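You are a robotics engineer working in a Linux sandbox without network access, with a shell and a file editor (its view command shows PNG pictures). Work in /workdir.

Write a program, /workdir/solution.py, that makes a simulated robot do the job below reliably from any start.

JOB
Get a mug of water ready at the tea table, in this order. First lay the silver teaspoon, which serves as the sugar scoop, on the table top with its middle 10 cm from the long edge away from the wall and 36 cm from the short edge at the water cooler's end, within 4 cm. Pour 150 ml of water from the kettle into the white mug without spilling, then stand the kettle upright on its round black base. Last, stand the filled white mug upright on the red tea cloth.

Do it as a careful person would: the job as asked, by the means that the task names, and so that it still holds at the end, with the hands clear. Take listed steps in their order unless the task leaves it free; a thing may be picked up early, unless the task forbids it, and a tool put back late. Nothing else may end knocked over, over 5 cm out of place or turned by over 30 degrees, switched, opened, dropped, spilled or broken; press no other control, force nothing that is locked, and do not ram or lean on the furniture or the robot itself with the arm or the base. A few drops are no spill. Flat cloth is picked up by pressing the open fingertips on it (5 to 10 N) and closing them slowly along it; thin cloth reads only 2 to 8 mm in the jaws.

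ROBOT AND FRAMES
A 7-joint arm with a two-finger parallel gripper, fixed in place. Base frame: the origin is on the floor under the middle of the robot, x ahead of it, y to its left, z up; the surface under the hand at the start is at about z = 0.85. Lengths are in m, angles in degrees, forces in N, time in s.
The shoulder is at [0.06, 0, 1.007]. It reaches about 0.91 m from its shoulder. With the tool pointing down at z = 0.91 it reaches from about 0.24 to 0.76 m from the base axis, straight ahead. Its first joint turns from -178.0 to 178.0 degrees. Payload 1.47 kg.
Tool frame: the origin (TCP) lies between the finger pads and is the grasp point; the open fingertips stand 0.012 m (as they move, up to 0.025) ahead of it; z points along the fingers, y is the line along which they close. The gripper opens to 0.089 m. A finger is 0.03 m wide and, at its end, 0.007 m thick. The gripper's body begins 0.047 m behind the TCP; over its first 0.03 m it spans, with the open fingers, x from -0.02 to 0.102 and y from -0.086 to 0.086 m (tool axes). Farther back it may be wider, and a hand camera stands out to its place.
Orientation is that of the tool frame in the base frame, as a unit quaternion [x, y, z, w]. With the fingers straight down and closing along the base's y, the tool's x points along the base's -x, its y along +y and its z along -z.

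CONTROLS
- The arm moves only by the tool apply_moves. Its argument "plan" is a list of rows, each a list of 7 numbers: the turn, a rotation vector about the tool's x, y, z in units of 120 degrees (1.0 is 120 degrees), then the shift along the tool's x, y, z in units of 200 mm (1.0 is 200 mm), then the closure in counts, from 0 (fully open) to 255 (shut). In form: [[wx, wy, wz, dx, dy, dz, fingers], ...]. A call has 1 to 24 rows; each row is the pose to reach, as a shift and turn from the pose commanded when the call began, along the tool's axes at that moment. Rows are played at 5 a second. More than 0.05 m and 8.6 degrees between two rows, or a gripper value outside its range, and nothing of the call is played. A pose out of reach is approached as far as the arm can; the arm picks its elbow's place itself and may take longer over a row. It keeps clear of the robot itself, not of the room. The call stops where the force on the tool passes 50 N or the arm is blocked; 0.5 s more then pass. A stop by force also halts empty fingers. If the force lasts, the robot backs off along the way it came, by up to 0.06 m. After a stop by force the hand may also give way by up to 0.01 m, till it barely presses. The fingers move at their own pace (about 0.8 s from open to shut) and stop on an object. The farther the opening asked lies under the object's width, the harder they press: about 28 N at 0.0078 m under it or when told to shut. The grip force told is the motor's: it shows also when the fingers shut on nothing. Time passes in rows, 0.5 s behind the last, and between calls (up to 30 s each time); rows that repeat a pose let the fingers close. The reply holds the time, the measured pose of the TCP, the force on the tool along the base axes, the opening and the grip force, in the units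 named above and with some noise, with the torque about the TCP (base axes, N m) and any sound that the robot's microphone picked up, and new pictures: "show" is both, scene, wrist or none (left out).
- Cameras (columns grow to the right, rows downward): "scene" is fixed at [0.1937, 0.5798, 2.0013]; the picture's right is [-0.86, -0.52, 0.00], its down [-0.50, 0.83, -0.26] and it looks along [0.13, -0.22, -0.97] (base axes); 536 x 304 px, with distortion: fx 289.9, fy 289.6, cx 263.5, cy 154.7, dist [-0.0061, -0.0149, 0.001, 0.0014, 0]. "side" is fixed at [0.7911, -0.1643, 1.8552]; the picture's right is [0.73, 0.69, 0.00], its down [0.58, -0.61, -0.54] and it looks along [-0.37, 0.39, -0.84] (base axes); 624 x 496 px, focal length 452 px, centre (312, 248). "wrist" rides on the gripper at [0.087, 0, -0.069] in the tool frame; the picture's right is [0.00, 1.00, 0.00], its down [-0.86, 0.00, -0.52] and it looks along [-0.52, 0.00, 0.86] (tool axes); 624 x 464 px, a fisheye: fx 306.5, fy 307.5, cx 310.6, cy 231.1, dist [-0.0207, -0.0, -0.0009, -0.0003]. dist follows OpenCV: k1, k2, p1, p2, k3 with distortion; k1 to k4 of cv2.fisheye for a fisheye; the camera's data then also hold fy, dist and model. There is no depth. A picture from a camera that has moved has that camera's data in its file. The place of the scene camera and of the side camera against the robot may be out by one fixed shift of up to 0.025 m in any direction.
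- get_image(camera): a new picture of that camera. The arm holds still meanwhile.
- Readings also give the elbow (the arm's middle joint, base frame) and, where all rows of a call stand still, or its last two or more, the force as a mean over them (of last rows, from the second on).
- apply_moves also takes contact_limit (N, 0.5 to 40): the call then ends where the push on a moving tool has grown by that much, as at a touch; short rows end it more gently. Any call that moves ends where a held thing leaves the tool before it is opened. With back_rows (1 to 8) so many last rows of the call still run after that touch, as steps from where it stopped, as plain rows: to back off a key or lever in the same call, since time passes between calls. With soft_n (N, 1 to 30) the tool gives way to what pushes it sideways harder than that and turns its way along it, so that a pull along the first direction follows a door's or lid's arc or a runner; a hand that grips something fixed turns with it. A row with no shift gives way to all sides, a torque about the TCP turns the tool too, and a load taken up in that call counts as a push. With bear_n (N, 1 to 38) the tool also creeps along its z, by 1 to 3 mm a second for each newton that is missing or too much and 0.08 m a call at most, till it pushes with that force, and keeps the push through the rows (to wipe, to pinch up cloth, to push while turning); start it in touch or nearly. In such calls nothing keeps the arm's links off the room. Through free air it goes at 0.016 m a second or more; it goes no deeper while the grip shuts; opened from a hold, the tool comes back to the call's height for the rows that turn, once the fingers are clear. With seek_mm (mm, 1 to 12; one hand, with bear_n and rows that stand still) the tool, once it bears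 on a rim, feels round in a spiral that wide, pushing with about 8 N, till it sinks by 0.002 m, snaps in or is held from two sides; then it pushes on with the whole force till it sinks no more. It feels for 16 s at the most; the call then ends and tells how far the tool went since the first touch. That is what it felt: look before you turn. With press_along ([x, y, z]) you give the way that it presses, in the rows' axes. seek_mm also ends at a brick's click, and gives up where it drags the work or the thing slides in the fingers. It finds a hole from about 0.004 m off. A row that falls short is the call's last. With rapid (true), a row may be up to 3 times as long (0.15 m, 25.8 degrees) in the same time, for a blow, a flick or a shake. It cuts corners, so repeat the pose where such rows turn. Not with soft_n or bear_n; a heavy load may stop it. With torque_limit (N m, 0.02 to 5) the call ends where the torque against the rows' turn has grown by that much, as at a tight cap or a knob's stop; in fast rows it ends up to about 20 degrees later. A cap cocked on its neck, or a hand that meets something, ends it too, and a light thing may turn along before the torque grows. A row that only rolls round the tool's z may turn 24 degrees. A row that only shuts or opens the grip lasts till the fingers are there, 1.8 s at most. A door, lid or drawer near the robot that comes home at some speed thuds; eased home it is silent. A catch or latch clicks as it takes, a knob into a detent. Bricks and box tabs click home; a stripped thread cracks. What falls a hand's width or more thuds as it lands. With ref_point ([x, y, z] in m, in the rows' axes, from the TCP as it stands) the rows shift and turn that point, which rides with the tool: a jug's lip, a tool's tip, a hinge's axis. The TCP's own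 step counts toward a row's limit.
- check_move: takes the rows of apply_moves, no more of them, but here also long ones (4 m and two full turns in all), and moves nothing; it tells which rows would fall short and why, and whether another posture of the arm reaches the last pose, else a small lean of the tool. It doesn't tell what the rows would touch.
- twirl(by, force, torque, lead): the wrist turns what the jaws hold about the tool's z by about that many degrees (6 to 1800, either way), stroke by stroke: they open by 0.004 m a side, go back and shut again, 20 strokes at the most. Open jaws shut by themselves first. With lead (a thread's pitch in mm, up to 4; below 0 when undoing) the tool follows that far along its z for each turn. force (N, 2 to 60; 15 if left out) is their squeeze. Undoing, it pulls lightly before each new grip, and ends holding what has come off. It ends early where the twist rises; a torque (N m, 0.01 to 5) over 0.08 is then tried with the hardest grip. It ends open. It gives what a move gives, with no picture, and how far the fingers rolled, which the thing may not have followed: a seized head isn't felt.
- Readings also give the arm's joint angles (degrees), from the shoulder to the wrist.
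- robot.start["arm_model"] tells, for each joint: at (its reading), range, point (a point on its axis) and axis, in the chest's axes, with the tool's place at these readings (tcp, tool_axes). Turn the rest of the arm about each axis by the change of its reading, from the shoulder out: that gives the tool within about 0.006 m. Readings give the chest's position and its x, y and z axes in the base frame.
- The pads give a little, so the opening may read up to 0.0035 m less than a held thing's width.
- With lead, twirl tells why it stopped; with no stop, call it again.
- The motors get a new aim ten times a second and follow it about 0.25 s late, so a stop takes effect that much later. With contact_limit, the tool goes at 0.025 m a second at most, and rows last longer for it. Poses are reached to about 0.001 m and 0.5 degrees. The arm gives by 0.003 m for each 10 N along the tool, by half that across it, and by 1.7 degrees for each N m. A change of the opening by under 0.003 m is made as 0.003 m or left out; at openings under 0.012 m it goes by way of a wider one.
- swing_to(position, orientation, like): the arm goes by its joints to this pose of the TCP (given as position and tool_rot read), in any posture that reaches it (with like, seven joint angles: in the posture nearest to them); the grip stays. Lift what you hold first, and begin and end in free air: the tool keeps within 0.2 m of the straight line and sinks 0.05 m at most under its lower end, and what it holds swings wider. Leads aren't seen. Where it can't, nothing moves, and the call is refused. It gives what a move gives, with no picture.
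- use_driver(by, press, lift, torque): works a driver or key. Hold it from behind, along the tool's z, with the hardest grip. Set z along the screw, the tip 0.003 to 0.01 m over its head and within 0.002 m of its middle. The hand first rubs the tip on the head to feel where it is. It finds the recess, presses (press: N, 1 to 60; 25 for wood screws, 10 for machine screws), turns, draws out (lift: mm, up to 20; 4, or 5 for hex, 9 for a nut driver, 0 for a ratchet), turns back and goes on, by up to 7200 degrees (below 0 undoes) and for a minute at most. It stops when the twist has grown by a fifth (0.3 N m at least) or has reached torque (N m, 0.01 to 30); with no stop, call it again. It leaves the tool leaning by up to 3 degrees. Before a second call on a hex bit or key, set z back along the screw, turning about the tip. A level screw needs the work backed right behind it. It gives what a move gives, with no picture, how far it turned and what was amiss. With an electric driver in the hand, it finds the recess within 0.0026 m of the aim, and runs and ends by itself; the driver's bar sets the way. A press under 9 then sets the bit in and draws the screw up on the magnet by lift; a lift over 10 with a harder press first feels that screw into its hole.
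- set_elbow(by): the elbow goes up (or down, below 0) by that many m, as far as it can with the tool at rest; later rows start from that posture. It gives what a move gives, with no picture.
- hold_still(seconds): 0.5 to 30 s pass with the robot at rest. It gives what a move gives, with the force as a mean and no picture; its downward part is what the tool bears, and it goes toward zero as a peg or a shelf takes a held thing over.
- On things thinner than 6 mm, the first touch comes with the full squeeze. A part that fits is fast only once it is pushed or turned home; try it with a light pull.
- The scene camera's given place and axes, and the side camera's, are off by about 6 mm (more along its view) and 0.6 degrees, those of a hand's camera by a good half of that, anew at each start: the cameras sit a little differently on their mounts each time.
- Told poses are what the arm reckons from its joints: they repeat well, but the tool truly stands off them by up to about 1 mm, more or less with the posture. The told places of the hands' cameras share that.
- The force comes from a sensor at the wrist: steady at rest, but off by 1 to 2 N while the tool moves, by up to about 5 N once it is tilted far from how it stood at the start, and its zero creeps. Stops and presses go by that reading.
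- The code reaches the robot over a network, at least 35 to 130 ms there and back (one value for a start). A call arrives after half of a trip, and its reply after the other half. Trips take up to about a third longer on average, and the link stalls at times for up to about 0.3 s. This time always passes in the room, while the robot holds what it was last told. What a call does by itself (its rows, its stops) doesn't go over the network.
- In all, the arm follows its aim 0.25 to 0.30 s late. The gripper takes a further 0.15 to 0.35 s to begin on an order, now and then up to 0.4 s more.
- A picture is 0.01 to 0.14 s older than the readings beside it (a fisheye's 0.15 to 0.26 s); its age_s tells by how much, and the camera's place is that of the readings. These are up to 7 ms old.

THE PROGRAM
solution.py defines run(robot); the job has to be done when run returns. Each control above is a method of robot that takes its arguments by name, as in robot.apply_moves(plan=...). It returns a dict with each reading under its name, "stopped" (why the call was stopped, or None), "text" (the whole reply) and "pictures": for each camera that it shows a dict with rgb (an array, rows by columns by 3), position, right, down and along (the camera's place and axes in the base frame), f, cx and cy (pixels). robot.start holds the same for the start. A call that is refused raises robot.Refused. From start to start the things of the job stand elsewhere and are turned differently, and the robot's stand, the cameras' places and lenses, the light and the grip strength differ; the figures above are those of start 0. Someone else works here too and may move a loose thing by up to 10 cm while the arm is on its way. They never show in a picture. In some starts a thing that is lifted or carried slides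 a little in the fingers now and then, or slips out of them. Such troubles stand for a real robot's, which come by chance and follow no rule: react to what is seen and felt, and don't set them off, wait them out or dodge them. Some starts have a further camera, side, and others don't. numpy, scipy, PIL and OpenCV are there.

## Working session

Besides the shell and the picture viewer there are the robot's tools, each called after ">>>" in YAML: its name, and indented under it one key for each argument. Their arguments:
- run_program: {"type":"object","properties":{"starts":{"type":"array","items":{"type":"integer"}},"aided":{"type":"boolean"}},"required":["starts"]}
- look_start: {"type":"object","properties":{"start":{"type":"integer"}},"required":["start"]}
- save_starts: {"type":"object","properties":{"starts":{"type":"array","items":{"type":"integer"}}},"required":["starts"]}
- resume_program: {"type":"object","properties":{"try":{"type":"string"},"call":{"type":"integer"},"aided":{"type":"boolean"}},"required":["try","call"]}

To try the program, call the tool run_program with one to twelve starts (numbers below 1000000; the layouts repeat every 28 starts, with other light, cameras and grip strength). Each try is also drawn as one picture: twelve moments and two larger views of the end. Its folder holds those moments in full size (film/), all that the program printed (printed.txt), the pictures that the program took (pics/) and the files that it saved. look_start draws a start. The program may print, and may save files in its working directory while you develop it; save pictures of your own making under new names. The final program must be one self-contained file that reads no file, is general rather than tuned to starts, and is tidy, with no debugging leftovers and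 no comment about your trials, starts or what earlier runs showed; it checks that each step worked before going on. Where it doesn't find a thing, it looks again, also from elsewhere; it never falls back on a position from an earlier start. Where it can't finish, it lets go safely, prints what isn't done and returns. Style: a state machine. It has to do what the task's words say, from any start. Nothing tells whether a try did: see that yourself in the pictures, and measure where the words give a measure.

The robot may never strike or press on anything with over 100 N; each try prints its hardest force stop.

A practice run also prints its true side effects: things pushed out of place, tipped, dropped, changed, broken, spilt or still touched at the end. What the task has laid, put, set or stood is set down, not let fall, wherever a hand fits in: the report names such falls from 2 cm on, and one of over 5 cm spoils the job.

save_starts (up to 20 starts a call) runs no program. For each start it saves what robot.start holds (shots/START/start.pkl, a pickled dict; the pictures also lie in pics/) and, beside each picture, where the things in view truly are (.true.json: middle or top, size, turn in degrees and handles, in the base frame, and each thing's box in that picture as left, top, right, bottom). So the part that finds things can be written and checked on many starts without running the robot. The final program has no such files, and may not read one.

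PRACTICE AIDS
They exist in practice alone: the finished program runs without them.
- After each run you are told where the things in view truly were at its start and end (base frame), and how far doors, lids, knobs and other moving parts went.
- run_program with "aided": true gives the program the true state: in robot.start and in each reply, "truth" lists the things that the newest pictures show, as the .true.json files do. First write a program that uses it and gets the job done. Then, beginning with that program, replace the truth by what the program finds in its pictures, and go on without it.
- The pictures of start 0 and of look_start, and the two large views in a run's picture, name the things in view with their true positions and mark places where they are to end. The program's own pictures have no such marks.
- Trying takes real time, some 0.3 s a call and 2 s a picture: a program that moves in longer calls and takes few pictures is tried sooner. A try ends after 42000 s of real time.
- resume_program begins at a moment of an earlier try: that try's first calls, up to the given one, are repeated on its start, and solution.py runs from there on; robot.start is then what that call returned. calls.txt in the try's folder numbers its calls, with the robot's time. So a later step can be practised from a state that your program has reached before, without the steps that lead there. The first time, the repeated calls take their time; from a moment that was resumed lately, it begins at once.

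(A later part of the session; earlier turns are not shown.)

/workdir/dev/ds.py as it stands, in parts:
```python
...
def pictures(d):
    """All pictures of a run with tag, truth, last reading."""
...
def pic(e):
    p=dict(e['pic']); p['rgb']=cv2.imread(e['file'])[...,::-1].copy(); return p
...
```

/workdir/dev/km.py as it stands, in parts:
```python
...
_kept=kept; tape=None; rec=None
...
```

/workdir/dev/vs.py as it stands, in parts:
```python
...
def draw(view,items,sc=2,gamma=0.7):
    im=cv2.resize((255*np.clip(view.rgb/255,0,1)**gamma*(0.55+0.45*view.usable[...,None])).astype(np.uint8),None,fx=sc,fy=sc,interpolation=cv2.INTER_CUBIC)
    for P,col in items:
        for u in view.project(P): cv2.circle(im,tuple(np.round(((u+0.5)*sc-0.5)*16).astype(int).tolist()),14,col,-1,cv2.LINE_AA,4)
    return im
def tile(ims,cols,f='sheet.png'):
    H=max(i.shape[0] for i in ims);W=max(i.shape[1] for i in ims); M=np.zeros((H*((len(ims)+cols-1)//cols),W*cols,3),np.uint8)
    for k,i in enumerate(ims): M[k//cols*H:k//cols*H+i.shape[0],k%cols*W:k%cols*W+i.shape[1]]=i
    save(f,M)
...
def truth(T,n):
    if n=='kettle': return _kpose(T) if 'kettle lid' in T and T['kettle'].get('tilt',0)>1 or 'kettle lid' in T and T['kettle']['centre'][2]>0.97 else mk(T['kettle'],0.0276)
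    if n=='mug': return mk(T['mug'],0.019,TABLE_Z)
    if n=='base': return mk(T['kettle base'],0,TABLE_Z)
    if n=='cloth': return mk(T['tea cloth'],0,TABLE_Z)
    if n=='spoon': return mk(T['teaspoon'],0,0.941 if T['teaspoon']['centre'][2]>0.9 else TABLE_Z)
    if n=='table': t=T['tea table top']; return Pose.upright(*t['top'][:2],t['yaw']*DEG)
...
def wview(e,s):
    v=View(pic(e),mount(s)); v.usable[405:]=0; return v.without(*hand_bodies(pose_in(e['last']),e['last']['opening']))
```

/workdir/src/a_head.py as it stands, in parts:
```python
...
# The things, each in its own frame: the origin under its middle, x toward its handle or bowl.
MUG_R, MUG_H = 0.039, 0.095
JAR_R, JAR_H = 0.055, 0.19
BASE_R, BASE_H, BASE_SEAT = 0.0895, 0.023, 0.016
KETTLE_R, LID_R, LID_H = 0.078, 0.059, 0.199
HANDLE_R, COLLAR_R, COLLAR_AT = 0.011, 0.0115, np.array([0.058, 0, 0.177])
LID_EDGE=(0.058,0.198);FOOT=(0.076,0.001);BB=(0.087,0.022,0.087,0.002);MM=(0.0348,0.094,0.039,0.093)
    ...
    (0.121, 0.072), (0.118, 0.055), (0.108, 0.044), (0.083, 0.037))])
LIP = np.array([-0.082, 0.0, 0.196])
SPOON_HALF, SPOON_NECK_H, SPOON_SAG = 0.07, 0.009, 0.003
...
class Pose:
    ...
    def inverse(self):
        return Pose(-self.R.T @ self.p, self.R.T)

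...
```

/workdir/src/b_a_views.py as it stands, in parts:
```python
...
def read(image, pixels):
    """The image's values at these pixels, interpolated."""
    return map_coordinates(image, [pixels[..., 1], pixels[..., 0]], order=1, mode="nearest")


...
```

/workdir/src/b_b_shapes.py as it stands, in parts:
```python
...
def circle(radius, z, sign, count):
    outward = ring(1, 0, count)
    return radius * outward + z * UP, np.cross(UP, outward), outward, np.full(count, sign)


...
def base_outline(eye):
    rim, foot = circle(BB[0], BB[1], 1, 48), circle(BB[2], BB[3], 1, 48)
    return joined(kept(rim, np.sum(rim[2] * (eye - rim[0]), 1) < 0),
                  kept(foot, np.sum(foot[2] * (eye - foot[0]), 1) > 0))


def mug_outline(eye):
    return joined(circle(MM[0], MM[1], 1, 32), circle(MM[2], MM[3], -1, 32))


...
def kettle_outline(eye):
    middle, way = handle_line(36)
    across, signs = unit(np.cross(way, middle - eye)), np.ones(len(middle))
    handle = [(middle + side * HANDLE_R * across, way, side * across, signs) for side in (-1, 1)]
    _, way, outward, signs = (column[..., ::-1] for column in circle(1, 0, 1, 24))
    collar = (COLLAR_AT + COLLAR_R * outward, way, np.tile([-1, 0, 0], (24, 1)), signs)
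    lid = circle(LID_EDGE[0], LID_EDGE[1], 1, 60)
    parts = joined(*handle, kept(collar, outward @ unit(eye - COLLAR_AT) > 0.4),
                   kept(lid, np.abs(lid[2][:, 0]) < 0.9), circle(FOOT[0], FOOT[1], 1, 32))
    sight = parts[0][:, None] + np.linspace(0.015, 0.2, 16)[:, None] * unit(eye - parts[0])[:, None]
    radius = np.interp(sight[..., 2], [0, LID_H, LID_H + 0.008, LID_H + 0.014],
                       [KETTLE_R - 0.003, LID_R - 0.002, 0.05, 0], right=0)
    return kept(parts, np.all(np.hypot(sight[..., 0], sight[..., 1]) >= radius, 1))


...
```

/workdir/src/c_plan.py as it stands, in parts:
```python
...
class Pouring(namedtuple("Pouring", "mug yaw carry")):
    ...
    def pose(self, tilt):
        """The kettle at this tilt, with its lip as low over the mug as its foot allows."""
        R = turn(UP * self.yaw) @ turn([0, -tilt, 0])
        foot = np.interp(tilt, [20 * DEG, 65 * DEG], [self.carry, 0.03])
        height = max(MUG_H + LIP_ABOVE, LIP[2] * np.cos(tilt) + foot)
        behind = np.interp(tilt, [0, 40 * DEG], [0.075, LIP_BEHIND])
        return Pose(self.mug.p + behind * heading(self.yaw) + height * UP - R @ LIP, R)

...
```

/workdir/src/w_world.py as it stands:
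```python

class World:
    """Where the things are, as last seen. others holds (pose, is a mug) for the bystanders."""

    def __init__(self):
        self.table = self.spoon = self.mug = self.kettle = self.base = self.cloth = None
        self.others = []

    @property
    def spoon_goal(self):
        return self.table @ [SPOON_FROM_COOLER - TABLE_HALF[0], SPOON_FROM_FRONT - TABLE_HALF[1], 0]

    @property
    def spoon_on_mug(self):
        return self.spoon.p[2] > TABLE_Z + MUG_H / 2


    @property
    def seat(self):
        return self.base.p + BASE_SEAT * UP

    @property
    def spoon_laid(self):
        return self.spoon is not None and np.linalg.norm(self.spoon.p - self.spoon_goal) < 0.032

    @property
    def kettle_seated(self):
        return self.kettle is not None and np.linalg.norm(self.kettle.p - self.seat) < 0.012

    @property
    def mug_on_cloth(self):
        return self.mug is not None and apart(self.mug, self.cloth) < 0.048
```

```bash
cd /workdir/dev; for f in ds.py vs.py km.py common.py spy.py truth_eyes.py dry.py g2.py; do echo "=== $f"; cat $f; done; ls ../data/013_start57 ../data/013_start57/pics | head -80; ls ../runs | tail -30
```

```text
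=== ds.py
import pickle,json,glob,os,numpy as np,cv2
def pictures(d):
    """All pictures of a run with tag, truth, last reading."""
    L=pickle.load(open(d+'/log.pkl','rb')); out=[]; T={}
    files={c:sorted(glob.glob(d+'/pics/*_%s.png'%c)) for c in('wrist','scene','side')}
    meta={c:[json.load(open(f[:-4]+'.json')) for f in files[c]] for c in files}; idx={c:0 for c in files}
    for e in L:
        if 'position' in e: last=e
        N={}
        for t in e.get('truth') or []:
            n=t['name']
            while n in N: n+='+'
            N[n]=t
        T={**T,**N}
        for c,p in e['pictures'].items():
            i=idx[c]
            while i<len(files[c]) and (np.abs(np.array(meta[c][i]['position'])-p['position']).max()>3e-4 or abs(meta[c][i].get('age_s',0)-p.get('age_s',0))>2e-3): i+=1
            if i>=len(files[c]): continue
            idx[c]=i+1
            out.append(dict(cam=c,tag=e['tag'],n=e['n'],file=files[c][i],pic=dict(p),T=T,last=last))
    return out
def pic(e):
    p=dict(e['pic']); p['rgb']=cv2.imread(e['file'])[...,::-1].copy(); return p
if __name__=='__main__':
    import sys
    for e in pictures(sys.argv[1]): print(e['n'],e['cam'],e['tag'],e['file'][-14:])
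=== vs.py
from ds import *
from common import save,load
import sys,time
from scipy.optimize import least_squares
def src(*fs): return ''.join(open(f).read() for f in fs)
exec(src('/workdir/src/a_head.py','/workdir/src/w_world.py',*sorted(glob.glob('/workdir/src/b_*.py'))))
SIFT={s:Pose(x[:3],turn(x[3:])) for s,x in pickle.load(open('/workdir/dev/mounts.pkl','rb')).items()}
def pose_in(r): return Pose(r['position'],Rotation.from_quat(r['tool_rot']).as_matrix())
_s=open('/workdir/dev/spy.py').read(); exec(_s[_s.index('def _tr'):_s.index('class Spy')])
def draw(view,items,sc=2,gamma=0.7):
    im=cv2.resize((255*np.clip(view.rgb/255,0,1)**gamma*(0.55+0.45*view.usable[...,None])).astype(np.uint8),None,fx=sc,fy=sc,interpolation=cv2.INTER_CUBIC)
    for P,col in items:
        for u in view.project(P): cv2.circle(im,tuple(np.round(((u+0.5)*sc-0.5)*16).astype(int).tolist()),14,col,-1,cv2.LINE_AA,4)
    return im
def tile(ims,cols,f='sheet.png'):
    H=max(i.shape[0] for i in ims);W=max(i.shape[1] for i in ims); M=np.zeros((H*((len(ims)+cols-1)//cols),W*cols,3),np.uint8)
    for k,i in enumerate(ims): M[k//cols*H:k//cols*H+i.shape[0],k%cols*W:k%cols*W+i.shape[1]]=i
    save(f,M)
_M={}
def mount(s):
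    if s not in _M:
        d=[x for x in sorted(glob.glob(f'/workdir/data/*_start{s}')) if os.path.exists(x+'/pics/000_wrist.png')][0]
        e=[e for e in pictures(d) if e['cam']=='wrist'][0]; _M[s]=find_mount(pic(e),pose_in(e['last']))[0]
    return _M[s]
def mk(o,off,z=None):
    y=o.get('yaw',0)*DEG; c=np.array(o['centre'])-off*heading(y); return Pose.upright(c[0],c[1],y,o['foot_top_z'][0] if z is None else z)
def truth(T,n):
    if n=='kettle': return _kpose(T) if 'kettle lid' in T and T['kettle'].get('tilt',0)>1 or 'kettle lid' in T and T['kettle']['centre'][2]>0.97 else mk(T['kettle'],0.0276)
    if n=='mug': return mk(T['mug'],0.019,TABLE_Z)
    if n=='base': return mk(T['kettle base'],0,TABLE_Z)
    if n=='cloth': return mk(T['tea cloth'],0,TABLE_Z)
    if n=='spoon': return mk(T['teaspoon'],0,0.941 if T['teaspoon']['centre'][2]>0.9 else TABLE_Z)
    if n=='table': t=T['tea table top']; return Pose.upright(*t['top'][:2],t['yaw']*DEG)
def rect(v,pose,ax,x0,x1,y0,y1,res,off=(0,0,0),grid=0.01,gamma=0.6):
    xs=np.arange(x0,x1,res); ys=np.arange(y1,y0,-res); I=np.eye(3)
    P=pose@(np.array(off)+xs[None,:,None]*I[ax[0]]+ys[:,None,None]*I[ax[1]])
    uv=v.project(P).astype(np.float32); im=cv2.remap(v.rgb,uv[...,0],uv[...,1],cv2.INTER_CUBIC); im=(255*np.clip(im/255.,0,1)**gamma).astype(np.uint8)
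    for x in np.arange(np.ceil(x0/grid),x1/grid):
        for y in np.arange(np.ceil(y0/grid),y1/grid):
            c=(int(round((x*grid-x0)/res)),int(round((y1-y*grid)/res))); big=x%5==0 and y%5==0
            cv2.circle(im,c,2 if big else 1,(255,0,0) if big else (0,255,255),-1)
            if big: cv2.putText(im,'%d,%d'%(round(x*grid*1000),round(y*grid*1000)),(c[0]+3,c[1]-3),0,0.35,(255,255,0),1)
    return im
def hand_bodies(tool,opening):
    half,tip=opening/2,0.025-0.013*(opening/FULL_OPENING)**2
    out=[]
    for sd in(-1,1):
        out.append([(x,sd*(half+y),tip+z) for x in(-0.017,0.018) for y,z in((-0.001,-0.001),(0.009,-0.001),(0.014,-0.045),(-0.001,-0.05))])
        out.append([(x,sd*(half+y),tip+z) for x in(-0.017,0.022) for y,z in((0.0,-0.042),(0.02,-0.04),(0.044,-0.062),(0.03,-0.085),(-0.008,-0.085))])
    return [tool@np.array(b) for b in out]
def wview(e,s):
    v=View(pic(e),mount(s)); v.usable[405:]=0; return v.without(*hand_bodies(pose_in(e['last']),e['last']['opening']))
=== km.py
from vs import *
import itertools
G=globals(); name=sys.argv[1]
spec={'kettle':['HANDLE_R','COLLAR_R','COLLAR_AT','LID_EDGE','FOOT','HANDLE_KNOTS'],'base':['BB'],'mug':['MM']}[name]
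outline={'kettle':kettle_outline,'base':base_outline,'mug':mug_outline}[name]
x0=np.concatenate([np.ravel(G[k]) for k in spec]); shapes=[np.shape(G[k]) for k in spec]; free=np.nonzero(x0)[0]
def setp(d):
    x=x0.copy(); x[free]+=d; i=0
    for k,sh in zip(spec,shapes): n=int(np.prod(sh)); G[k]=x[i:i+n].reshape(sh); i+=n
_kept=kept; tape=None; rec=None
def kept(part,keep):
    if tape is not None: keep=next(tape)
    elif rec is not None: rec.append(keep)
    return _kept(part,keep)
D=[]
for d in sorted(glob.glob('../data/01[34]_start*')):
    s=int(d.split('start')[1]); P=[e for e in pictures(d) if e['cam']=='wrist']
    if name=='kettle': P=[e for e in P if any(t in e['tag'] for t in('close kettle','after',':grip')) and 'make' not in e['tag']]+[e for e in P if 'survey' in e['tag']][:2]+[e for e in P if 'held' in e['tag'] and '014' in d][:2]
    if name=='base': P=[e for e in P if 'survey' in e['tag']][:2]
    if name=='mug': P=[e for e in P if 'close mug' in e['tag'] or 'close spoon' in e['tag']]+[e for e in P if 'survey' in e['tag']][3:6]
    for e in P:
        v=wview(e,s); v.cues={'grey':v.cues['grey']}; v.rgb=None; D.append((v,truth(e['T'],name),e['tag']))
print(len(D)); d=np.zeros(len(free)); sp=np.array([.0012]*3+[.004,.004,.01])
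for it in range(4):
    A=np.eye(len(d))/0.003**2; b=-d/0.003**2; Q=[]
    for v,pose,tag in D:
        setp(d); p,q=fit([v],outline,pose,sp,(8,4,2)); Q.append((tag.split(':')[-1],q,*(pose.inverse()@p).p*1000))
        eye=p.inverse()@v.pose.p; rec=[]; pts,nor,pl,cl=v.edges(p,outline,5 if it<2 else 3); masks=rec; rec=None
        tape=iter(masks); allp=outline(eye)[0]; idx=[int(np.argmin(np.abs(allp-a).sum(1))) for a in pts]
        def r(y):
            global tape
            setp(y[6:]); tape=iter(masks); o=outline(eye)[0][idx]; tape=None
            return np.sum(v.project(pose@Pose(y[:3],turn(y[3:6]))@o)*nor,1)-pl
        rel=pose.inverse()@p; y=np.r_[rel.p,turn_of(rel.R),d]; r0=r(y); J=np.column_stack([(r(y+1e-5*e)-r0)/1e-5 for e in np.eye(len(y))])
        w=cl/(1+(r0/2)**2)/4; H=J.T*w@J; g=J.T*w@r0; H[:6,:6]+=np.diag(1/sp**2); g[:6]+=y[:6]/sp**2
        K=H[6:,:6]@np.linalg.inv(H[:6,:6]); A+=H[6:,6:]-K@H[:6,6:]; b-=g[6:]-K@g[:6]
    d=d+np.linalg.solve(A,b); setp(d)
    for t in sorted(set(q[0] for q in Q)): a=np.array([q[1:] for q in Q if q[0]==t]); print(it,t,len(a),'share %.2f min %.2f'%(a[:,0].mean(),a[:,0].min()),np.round(a[:,1:].mean(0),1),np.round(a[:,1:].std(0),1)) if it in(0,3) else 0
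for k in spec: print(k,np.round(G[k],4).tolist())
=== common.py
import pickle, json, glob, os, numpy as np, cv2
def load(s):
    d=pickle.load(open(f'/workdir/shots/{s}/start.pkl','rb'))
    T={}
    for f in glob.glob(f'/workdir/shots/{s}/pics/*.true.json'):
        for t in json.load(open(f))['things']: T.setdefault(t['name'],t)
    return d,T
def save(p,rgb): cv2.imwrite(p,np.ascontiguousarray(rgb[...,::-1]))
=== spy.py


# ===================================== DEV ONLY =====================================
import pickle, time as _time
def _tr(reply):
    T={}
    for t in reply.get('truth',[]) or []:
        n=t['name']
        while n in T: n+='+'
        T[n]=t
    return T
def _kpose(T):
    k=T['kettle']; l=T['kettle lid']
    y=-unit(l['axis']); d=np.array(l['centre'])-np.array(k['centre']); d-=y*(d@y)
    loc=axes([-0.0276,0,0.101],[0,1,0]); R=axes(d,y)@loc.T
    if (np.array(l['pivot'])-l['centre'])@R[:,0]<0: R=axes(d,-y)@loc.T
    return Pose(np.array(l['centre'])-R@[0,0,0.199],R)
class Spy:
    def __init__(s,robot):
        s._r=robot; s.start=robot.start; s.Refused=robot.Refused; s.log=[]; s.T=_tr(robot.start); s.n=0; s.tag=''; s.last=robot.start
        s._keep('start',{},robot.start)
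    def _keep(s,name,kw,r):
        e={k:v for k,v in r.items() if k not in('pictures','text')}
        e['pictures']={c:{k:v for k,v in p.items() if k!='rgb'} for c,p in (r.get('pictures') or {}).items()}
        e.update(call=name,n=s.n,tag=s.tag,kw={k:v for k,v in kw.items() if k!='plan'}); e['text']=r.get('text','')[:700]; s.log.append(e)
        if 'position' in r: s.last=r
        T=_tr(r)
        for k,t in T.items():
            if k in s.T and 'centre' in t and not k.endswith('+') and k!='kettle lid':
                d=np.array(t['centre'])-s.T[k]['centre']; held=JOB and JOB.held
                if np.linalg.norm(d)>0.004 and not (held and held in k and k!='kettle base'):
                    print('   [moved]',s.n,s.tag,k,np.round(d,3),'yaw',s.T[k].get('yaw'),t.get('yaw'),'tilt',t.get('tilt'),'tcp dist %.2f'%np.linalg.norm(np.array(s.last['position'])-t['centre']))
        s.T.update(T)
        for line in r.get('text','').split('\n'):
            if any(w in line for w in('sound','heard','thud','click','short','reach')): print('   [text]',s.n,line[:150])
        if r.get('stopped') and not kw.get('contact_limit'): print('   [stop]',s.n,r['stopped'])
    def __getattr__(s,name):
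        def f(**kw):
            t0=_time.time(); r=getattr(s._r,name)(**kw); s.n+=1; s._keep(name,kw,r); s.log[-1]['wall']=_time.time()-t0
            if _time.time()-T0>WALL_LIMIT: raise SystemExit('watchdog')
            return r
        return f
JOB=None; T0=_time.time(); WALL_LIMIT=3000
def _wrap_states():
    for st in State:
        n=st.name.lower()
        if hasattr(Job,n):
            def g(self,_f=getattr(Job,n),_n=n):
                self.arm.robot.tag=_n; print('>>',_n,'call',self.arm.robot.n,'t',self.arm.reply['time']); return _f(self)
            setattr(Job,n,g)
_wrap_states()
def run(robot):
    global JOB
    spy=Spy(robot); t0=_time.process_time()
    import threading,os,sys
    def _kill():
        pickle.dump(spy.log,open('log.pkl','wb')); print('hard watchdog',flush=True); os._exit(1)
    tm=threading.Timer(WALL_LIMIT+300,_kill); tm.daemon=True; tm.start()
    try:
        JOB=Job(spy)
        if 'dev_main' in globals(): dev_main(JOB)
        else: JOB.run()
    finally:
        pickle.dump(spy.log,open('log.pkl','wb')); print('calls',spy.n,'sim',spy.last['time'],'cpu %.0f'%(_time.process_time()-t0),'wall %.0f'%(_time.time()-T0))
=== truth_eyes.py

class Eyes:
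    def __init__(s,arm,world): s.arm,s.world=arm,world
    @property
    def T(s): return s.arm.robot.T
    def look(s,tag='survey',cam='wrist'):
        old=s.arm.robot.tag; s.arm.robot.tag=old+':'+tag; p=s.arm.picture(cam); s.arm.robot.tag=old; return p
    def find_table(s):
        t=s.T['tea table top']; s.world.table=Pose.upright(*t['top'][:2],t['yaw']*DEG)
    def mk(s,o,off,z=None):
        y=o.get('yaw',0)*DEG; c=np.array(o['centre'])-off*heading(y)
        return Pose.upright(c[0],c[1],y,o['foot_top_z'][0] if z is None else z)
    def read(s,names):
        w,T=s.world,s.T
        for n in names:
            if n=='kettle': w.kettle=s.mk(T['kettle'],0.0276)
            if n=='mug': w.mug=s.mk(T['mug'],0.019,TABLE_Z)
            if n=='base': w.base=s.mk(T['kettle base'],0,TABLE_Z)
            if n=='cloth': w.cloth=s.mk(T['tea cloth'],0,TABLE_Z)
            if n=='spoon': w.spoon=s.mk(T['teaspoon'],0,0.941 if T['teaspoon']['centre'][2]>0.9 else TABLE_Z)
    def find_things(s,cams):
        s.look('survey','scene'); w=s.world
        s.read(['kettle','mug','base','cloth','spoon'])
        w.others=[(w.table@Pose.upright(-0.025,0.147,-90*DEG,0),True),(w.table@Pose.upright(0.099,0.120,20*DEG,0),True),(w.table@Pose.upright(0.36,0.125,0,0),False)]
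    def again(s,name):
        old=getattr(s.world,name); s.read([name])
        if apart(old,getattr(s.world,name))>0.015: raise Setback('the %s has moved'%name)
    def look_closely(s,name): s.look('close '+name); s.again(name)
    def learn_grip(s,grip): s.look('grip'); s.g0=grip
    def kettle_grip(s,grip):
        s.look('held'); g=_kpose(s.T).inverse()@s.arm.pose
        print('   in hand',np.round((g.p-s.g0.p)*1000),np.round(turn_of(s.g0.R@g.R.T)/DEG,1)); return g
    def look_at_mug(s): s.look('mug','scene'); s.look('mug'); s.again('mug')
    def look_at_base(s): s.look('base','scene'); s.again('base')
    def look_at_cloth(s): s.look('cloth'); s.again('cloth')
=== dry.py

def _dry_pour(self):
    arm=self.arm; self.arm.robot.tag='pour'; print('>> dry pour',arm.robot.n,'weight',self.kettle_weight)
    choice=self.planner.pour(self.world.kettle,self.grip,arm.posture)
    if choice.plan is None: raise Setback('no room to pour')
    pouring,way=choice.plan; print('   room %.3f yaw %.0f carry %.2f'%(choice.room,pouring.yaw/DEG+45,pouring.carry))
    self.carry(way); self.eyes.look_at_mug(); self.grip=self.eyes.kettle_grip(self.grip)
    if int(abs(arm.robot.start['position'][0])*1e4)%3==0:
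        arm.robot.tag='noise'; home=arm.aim
        print('   s05',[round(arm.weigh(0.5),2) for i in range(7)])
        print('   m05',[(arm.play([home.shifted(UP*0.002*(i%2))]),round(arm.weigh(0.5),2))[1] for i in range(5)])
        print('   m15',[(arm.play([home.shifted(UP*0.002*(i%2))]),round(arm.weigh(1.5),2))[1] for i in range(4)])
        arm.robot.tag='pour'
    w0=arm.weigh(1.5)
    self.pouring=pouring; self.carry(pouring.path(0,50*DEG)); print('   tilt bias',round(arm.weigh(1.5)-w0,2)); self.grip=self.eyes.kettle_grip(self.grip)
    self.carry(pouring.path(50*DEG,0)); self.pouring=None; self.grip=self.eyes.kettle_grip(self.grip); self.poured=150
    self.kettle_weight+=1.47
    return State.SEAT_KETTLE
Job.pour=_dry_pour
=== g2.py

SLOPE=8
def dev_main(job):
    arm,w,eyes=job.arm,job.world,job.eyes; rb=arm.robot
    arm.opening=FULL_OPENING
    eyes.find_table(); eyes.find_things([])
    grip=loop_grip(-1,SLOPE*DEG)
    job.take('kettle',grip,LOOP_APPROACH,()); g0=_kpose(rb.T).inverse()@arm.pose
    def note():
        g=_kpose(rb.T).inverse()@arm.pose
        print(arm.reply['time'],'z %.3f'%(_kpose(rb.T).p[2]-TABLE_Z),np.round((g.p-g0.p)*1000),np.round(turn_of(g0.R@g.R.T)/DEG),arm.width,arm.reply['gripper_force'])
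    arm.move([arm.pose.shifted(UP*0.025)],SLOW); note(); arm.weigh(2); note()
    for i in range(5): arm.move([arm.pose.shifted(UP*0.021)],GENTLE); note()
    for i in range(4): arm.move([arm.pose.shifted([-0.02,-0.03,0])],GENTLE); note()
    for i in range(6): arm.move([arm.pose.shifted([0.03*(-1)**i,0.04*(-1)**i,0])],GENTLE); note()
../data/013_start57:
calls.txt
film
film.png
log.pkl
pics
printed.txt
solution.py

../data/013_start57/pics:
000_scene.json
000_scene.png
000_side.json
000_side.png
000_wrist.json
000_wrist.png
004_wrist.json
004_wrist.png
006_wrist.json
006_wrist.png
009_wrist.json
009_wrist.png
010_scene.json
010_scene.png
015_wrist.json
015_wrist.png
032_wrist.json
032_wrist.png
035_wrist.json
035_wrist.png
037_wrist.json
037_wrist.png
038_scene.json
038_scene.png
043_wrist.json
043_wrist.png
049_wrist.json
049_wrist.png
053_wrist.json
053_wrist.png
057_scene.json
057_scene.png
058_wrist.json
058_wrist.png
059_wrist.json
059_wrist.png
093_wrist.json
093_wrist.png
096_wrist.json
096_wrist.png
097_scene.json
097_scene.png
102_wrist.json
102_wrist.png
111_wrist.json
111_wrist.png
113_wrist.json
113_wrist.png
115_wrist.json
115_wrist.png
116_scene.json
116_scene.png
119_wrist.json
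119_wrist.png
129_wrist.json
129_wrist.png
136_wrist.json
136_wrist.png
138_wrist.json
138_wrist.png
140_wrist.json
140_wrist.png
141_scene.json
141_scene.png
007_start2
008_start13
009_start0
010_start0
011_start0
012_start0
013_start57
013_start58
013_start63
013_start65
013_start66
013_start68
013_start69
013_start71
013_start72
013_start74
013_start76
013_start82
014_start57
014_start58
014_start63
014_start65
014_start66
014_start68
014_start71
014_start72
014_start74
014_start76
015_start76
016_start76
```

```bash
cd /workdir/dev; python3 ds.py ../data/013_start57; cat > s1.py <<'E'
from vs import *
P=pictures('../data/013_start57')
ims=[pic(e)['rgb'] for e in P if e['cam']=='wrist'][:4]+[pic(e)['rgb'] for e in P if e['cam']=='scene'][:2]
tile(ims,3)
E
python3 s1.py
```

```text
0 scene  /000_scene.png
0 wrist  /000_wrist.png
0 side  s/000_side.png
3 wrist survey:survey /004_wrist.png
5 wrist survey:survey /006_wrist.png
7 wrist survey:survey /009_wrist.png
8 scene survey:survey /010_scene.png
12 wrist take_spoon:close spoon /015_wrist.png
25 wrist survey:survey /032_wrist.png
27 wrist survey:survey /035_wrist.png
29 wrist survey:survey /037_wrist.png
30 scene survey:survey /038_scene.png
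34 wrist take_kettle:close kettle /043_wrist.png
39 wrist take_kettle:grip /049_wrist.png
42 wrist take_kettle:held /053_wrist.png
45 scene pour:mug /057_scene.png
46 wrist pour:mug /058_wrist.png
47 wrist pour:held /059_wrist.png
76 wrist pour:held /093_wrist.png
78 wrist pour:held /096_wrist.png
79 scene seat_kettle:base /097_scene.png
83 wrist seat_kettle:held /102_wrist.png
90 wrist survey:survey /111_wrist.png
92 wrist survey:survey /113_wrist.png
94 wrist survey:survey /115_wrist.png
95 scene survey:survey /116_scene.png
98 wrist take_mug:close mug /119_wrist.png
106 wrist set_mug:cloth /129_wrist.png
112 wrist survey:survey /136_wrist.png
114 wrist survey:survey /138_wrist.png
116 wrist survey:survey /140_wrist.png
117 scene survey:survey /141_scene.png
```

View /workdir/dev/sheet.png

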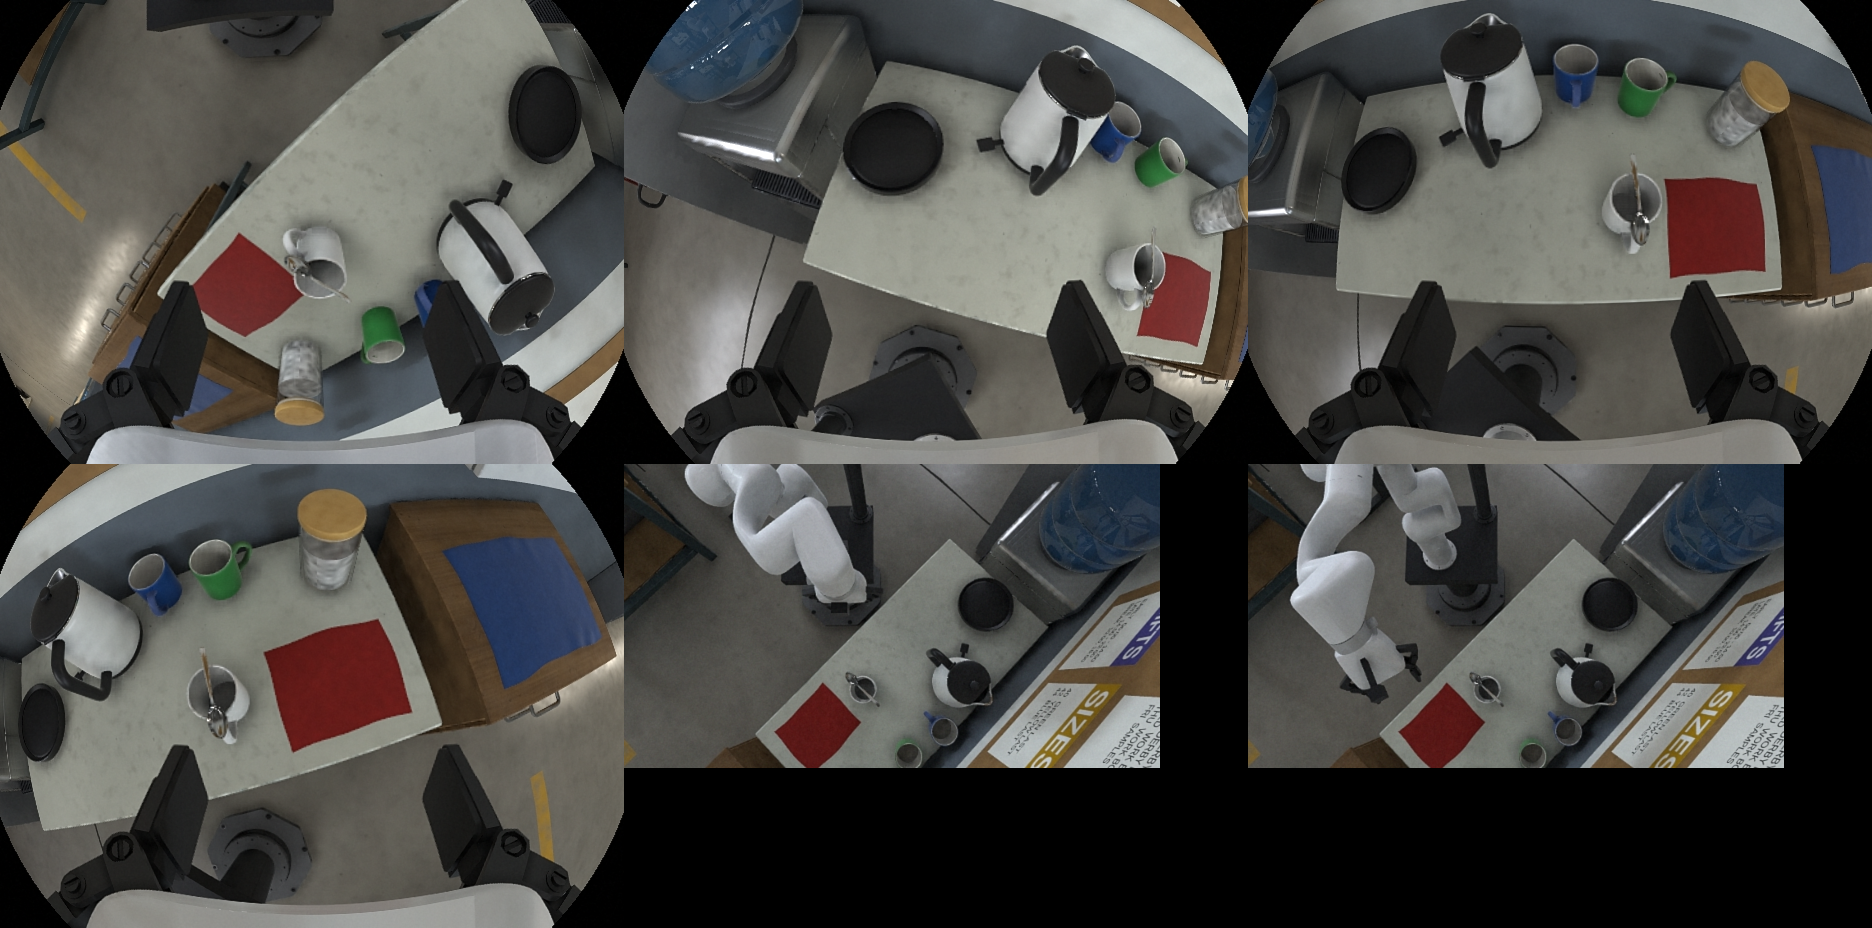

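```bash
cd /workdir/dev; python3 - <<'E'
s=open('km.py').read()
s=s.replace("G=globals(); name","import vs; G=vs.__dict__; name").replace("    return _kept(part,keep)\n","    return _kept(part,keep)\nG['kept']=kept\n")
open('km.py','w').write(s)
E
(timeout 550 python3 km.py kettle > km_k.out 2>&1 &) ; timeout 250 python3 km.py base; timeout 250 python3 km.py mug; sleep 20; cat km_k.out
```

```text
24
0 survey 24 share 0.61 min 0.31 [-0.   0.   0.1] [0.2 0.2 0.1]
3 survey 24 share 0.77 min 0.27 [-0.1  0.2  0. ] [0.2 0.3 0.2]
BB [0.0891, 0.0245, 0.0872, 0.0009]
49
0 close mug 5 share 0.37 min 0.17 [ 0.8 -0.   0.4] [0.2 0.2 0.2]
0 close spoon 11 share 0.35 min 0.16 [0.1 0.1 0.2] [0.3 0.4 0.2]
0 survey 33 share 0.61 min 0.33 [0.2 0.  0. ] [0.3 0.3 0.1]
3 close mug 5 share 0.73 min 0.53 [ 0.9 -1.   0.6] [0.8 0.2 0.4]
3 close spoon 11 share 0.58 min 0.16 [ 0.4 -0.2  0.1] [0.5 0.6 0.3]
3 survey 33 share 0.72 min 0.31 [ 0.4 -0.1 -0. ] [0.5 0.5 0.2]
MM [0.0359, 0.0957, 0.0402, 0.0952]
89
0 after 8 share 0.46 min 0.28 [ 0.5 -0.3  0.3] [0.7 0.6 0.5]
0 close kettle 20 share 0.56 min 0.35 [ 0.7 -0.1  0.3] [0.7 0.6 0.3]
0 grip 20 share 0.37 min 0.11 [-0.1  0.   0.2] [0.4 0.2 0.2]
0 held 17 share 0.40 min 0.20 [-0.2 -0.2  0.4] [0.5 0.3 0.3]
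0 survey 24 share 0.70 min 0.53 [ 0.  -0.1  0.2] [0.5 0.7 0.4]
3 after 8 share 0.74 min 0.65 [-0.2 -0.1 -0.7] [1.1 0.4 0.4]
3 close kettle 20 share 0.80 min 0.68 [-0.4  0.  -0.2] [0.8 0.7 0.6]
3 grip 20 share 0.53 min 0.26 [-0.4  0.   0.3] [0.4 0.5 0.5]
3 held 17 share 0.60 min 0.30 [-0.2  0.2  0.1] [0.6 0.5 0.6]
3 survey 24 share 0.75 min 0.59 [-0.2 -0.   0. ] [0.6 0.7 0.4]
HANDLE_R 0.011
COLLAR_R 0.0105
COLLAR_AT [0.0574, 0.0, 0.179]
LID_EDGE [0.0581, 0.1987]
FOOT [0.0773, 0.005]
HANDLE_KNOTS [[0.0654, 0.0, 0.1792], [0.0931, 0.0, 0.1816], [0.1022, 0.0, 0.1791], [0.1133, 0.0, 0.1703], [0.1179, 0.0, 0.1576], [0.1206, 0.0, 0.1212], [0.123, 0.0, 0.0766], [0.1173, 0.0, 0.0572], [0.1057, 0.0, 0.0476], [0.0899, 0.0, 0.0431]]
```

```bash
cd /workdir; python3 - <<'E'
s=open('src/a_head.py').read()
a=s.index("HANDLE_R, COLLAR_R"); b=s.index("LIP = np")
s=s[:a]+'''HANDLE_R, COLLAR_R, COLLAR_AT = 0.011, 0.0105, np.array([0.0574, 0, 0.179])
HANDLE_KNOTS = np.array([(x, 0, z) for x, z in (
    (0.066, 0.1792), (0.092, 0.1816), (0.1022, 0.179), (0.1133, 0.170), (0.118, 0.157),
    (0.1206, 0.121), (0.123, 0.077), (0.1173, 0.057), (0.1057, 0.0476), (0.089, 0.043))])
'''+s[b:]
s=s.replace("MUG_R, MUG_H = 0.039, 0.095","MUG_R, MUG_INNER_R, MUG_H = 0.040, 0.036, 0.0953")
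s=s.replace("BASE_R, BASE_H, BASE_SEAT = 0.0895, 0.023, 0.016","BASE_R, BASE_H, BASE_SEAT = 0.089, 0.0245, 0.016")
s=s.replace("KETTLE_R, LID_R, LID_H = 0.078, 0.059, 0.199","KETTLE_R, LID_R, LID_H = 0.0775, 0.058, 0.199")
open('src/a_head.py','w').write(s)
s=open('src/b_b_shapes.py').read()
s=s.replace("circle(BB[0], BB[1], 1, 48), circle(BB[2], BB[3], 1, 48)","circle(BASE_R, BASE_H, 1, 48), circle(BASE_R - 0.002, 0.001, 1, 48)")
s=s.replace("circle(MM[0], MM[1], 1, 32), circle(MM[2], MM[3], -1, 32)","circle(MUG_INNER_R, MUG_H, 1, 32), circle(MUG_R, MUG_H, -1, 32)")
s=s.replace("circle(LID_EDGE[0], LID_EDGE[1], 1, 60)","circle(LID_R, LID_H, 1, 60)").replace("circle(FOOT[0], FOOT[1], 1, 32)","circle(KETTLE_R, 0.005, 1, 32)")
open('src/b_b_shapes.py','w').write(s)
E
cd dev; cat > s2.py <<'E'
from vs import *
ims=[]
for d,tags in (('014_start57',('close kettle','grip','held')),('013_start65',('close spoon','close mug','cloth'))):
    s=int(d[-2:]); P=[e for e in pictures('../data/'+d) if e['cam']=='wrist']
    for t in tags:
        e=[e for e in P if e['tag'].endswith(t)][0]; v=wview(e,s)
        items=[]
        for n,o in (('kettle',kettle_outline),('mug',mug_outline),('spoon',spoon_outline),('base',base_outline)):
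            p=truth(e['T'],n); items.append((p@o(p.inverse()@v.pose.p)[0],(255,0,0)))
        ims.append(draw(v,items,1))
tile(ims,3)
E
python3 s2.py
```

```text
(no output)
```

View /workdir/dev/sheet.png

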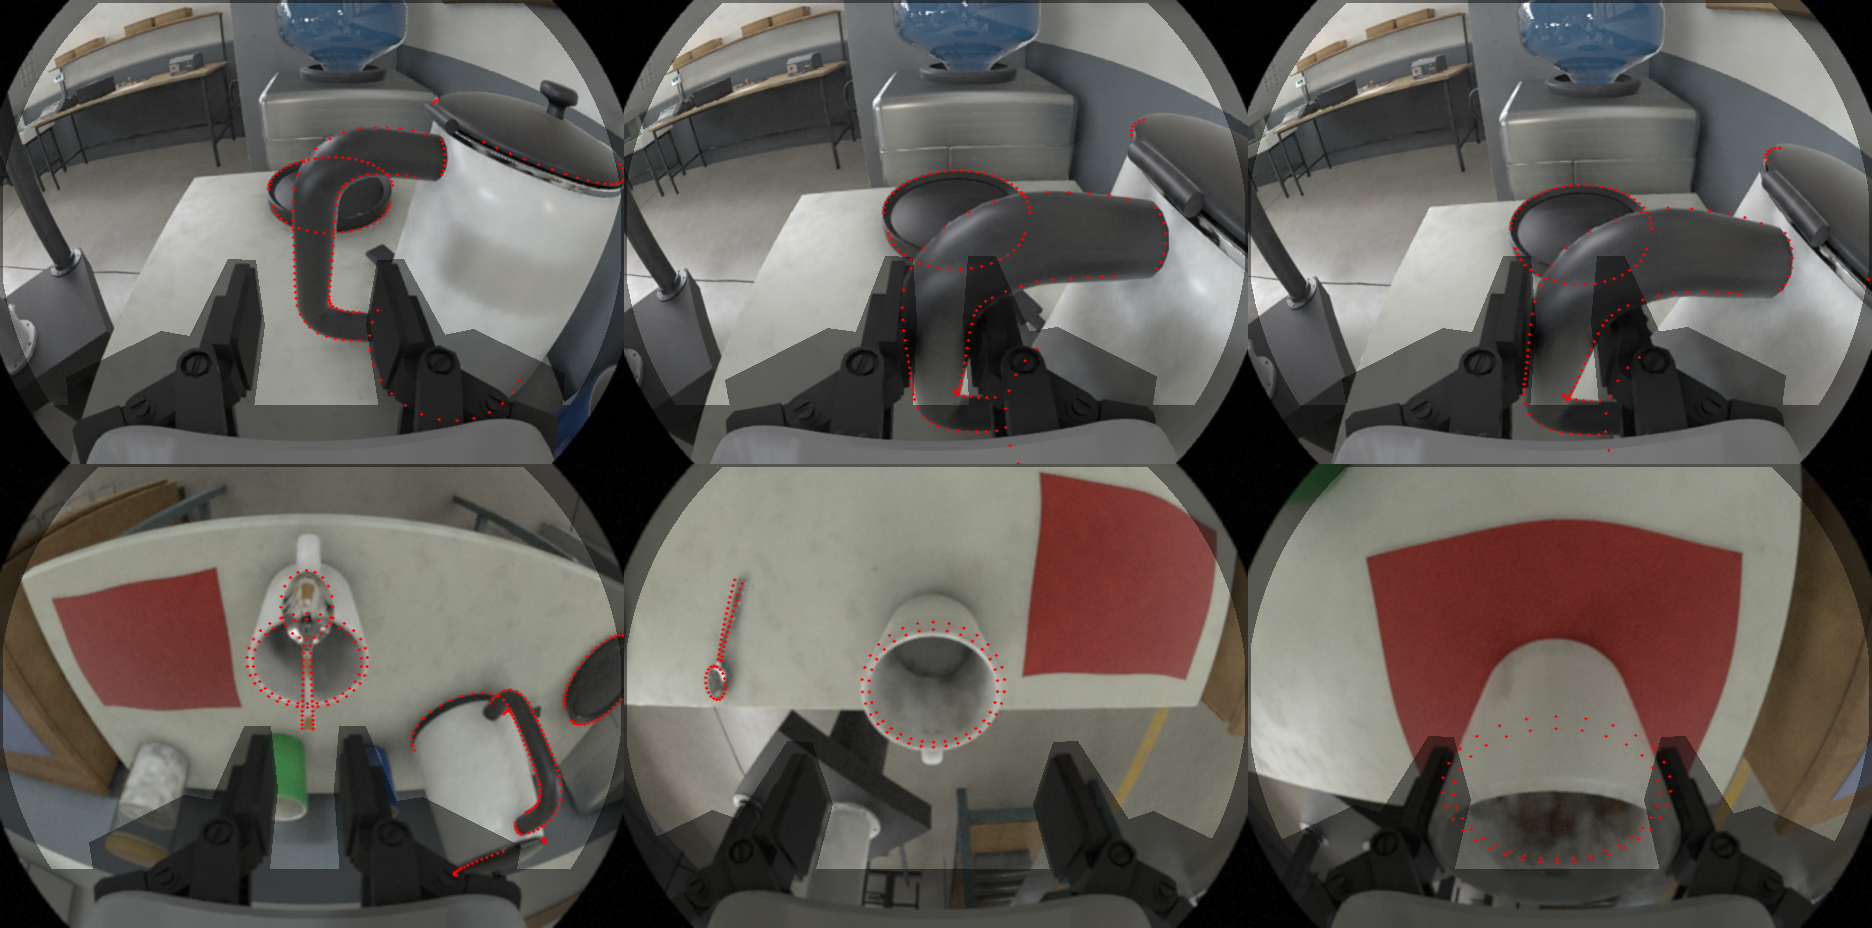

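```bash
cd /workdir; ls runs/010_start0 runs/011_start0 runs/010_start0/pics runs/011_start0/pics 2>&1 | head -60; tail -40 runs/011_start0/printed.txt; grep -h "moved" data/013_*/printed.txt | cut -c1-170 | head -40
```

```text
ls: cannot access 'runs/010_start0/pics': No such file or directory
ls: cannot access 'runs/011_start0/pics': No such file or directory
runs/010_start0:
calls.txt
film.png
log.pkl
printed.txt
solution.py

runs/011_start0:
calls.txt
film.png
log.pkl
printed.txt
solution.py
poured 142.71151885830787
poured 138.63404689092775
poured 134.55657492354743
   in hand [-1. -0.  2.] [ 4.3 -0.3 -5.3]
>> seat_kettle call 82 t 139.0
   in hand [-1.  0.  2.] [ 4.3 -0.2 -5.2]
>> survey call 91 t 159.5
>> take_kettle call 99 t 171.9
   in hand [-1. -1. -0.] [ 0.2 -0.9  0. ]
>> pour call 112 t 197.2
kettle weight 11.23
   in hand [-0.  7.  7.] [ 5.7 -3.7  5. ]
   in hand [-1.  8.  7.] [ 6.8 -0.2  3.9]
   in hand [-1.  7.  7.] [7.2 0.2 4. ]
t 220.2 tilt 79.0 poured 0.0 flow 0.0
t 222.0 tilt 80.0 poured 2.0 flow 1.1
t 223.9 tilt 81.0 poured -11.2 flow -7.0
t 225.8 tilt 82.0 poured 10.2 flow 11.3
t 227.7 tilt 83.0 poured 1.0 flow -4.8
t 229.6 tilt 84.0 poured 24.5 flow 12.3
t 231.4 tilt 85.0 poured 53.0 flow 15.9
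t 233.3 tilt 86.0 poured 67.3 flow 7.5
t 235.2 tilt 87.0 poured 71.4 flow 2.1
t 237.1 tilt 88.0 poured 100.9 flow 15.6
t 239.0 tilt 88.6 poured 104.0 flow 1.6
t 240.8 tilt 89.6 poured 135.6 flow 17.6
t 242.8 tilt 89.6 poured 151.9 flow 8.2
poured 160.04077471967383
poured 162.0795107033639
poured 164.11824668705415
   in hand [-1.  9.  7.] [ 7.1 -0.5  3.3]
>> seat_kettle call 155 t 258.9
   in hand [-1.  8.  6.] [ 8.8 -0.9  1.6]
>> survey call 164 t 279.6
>> take_mug call 172 t 292.4
mug weight 6.12
>> set_mug call 181 t 311.7
>> survey call 187 t 324.0
Done, with about 164 ml of water in the mug.
calls 194 sim 332.1 cpu 10
   [moved] 82 take_mug mug [0.056 0.021 0.   ] yaw -135.0 -132.0 tilt 0 tcp dist 0.05
   [moved] 84 take_mug mug [-0.012  0.024  0.001] yaw -132.0 -136.0 tilt 1 tcp dist 0.05
```

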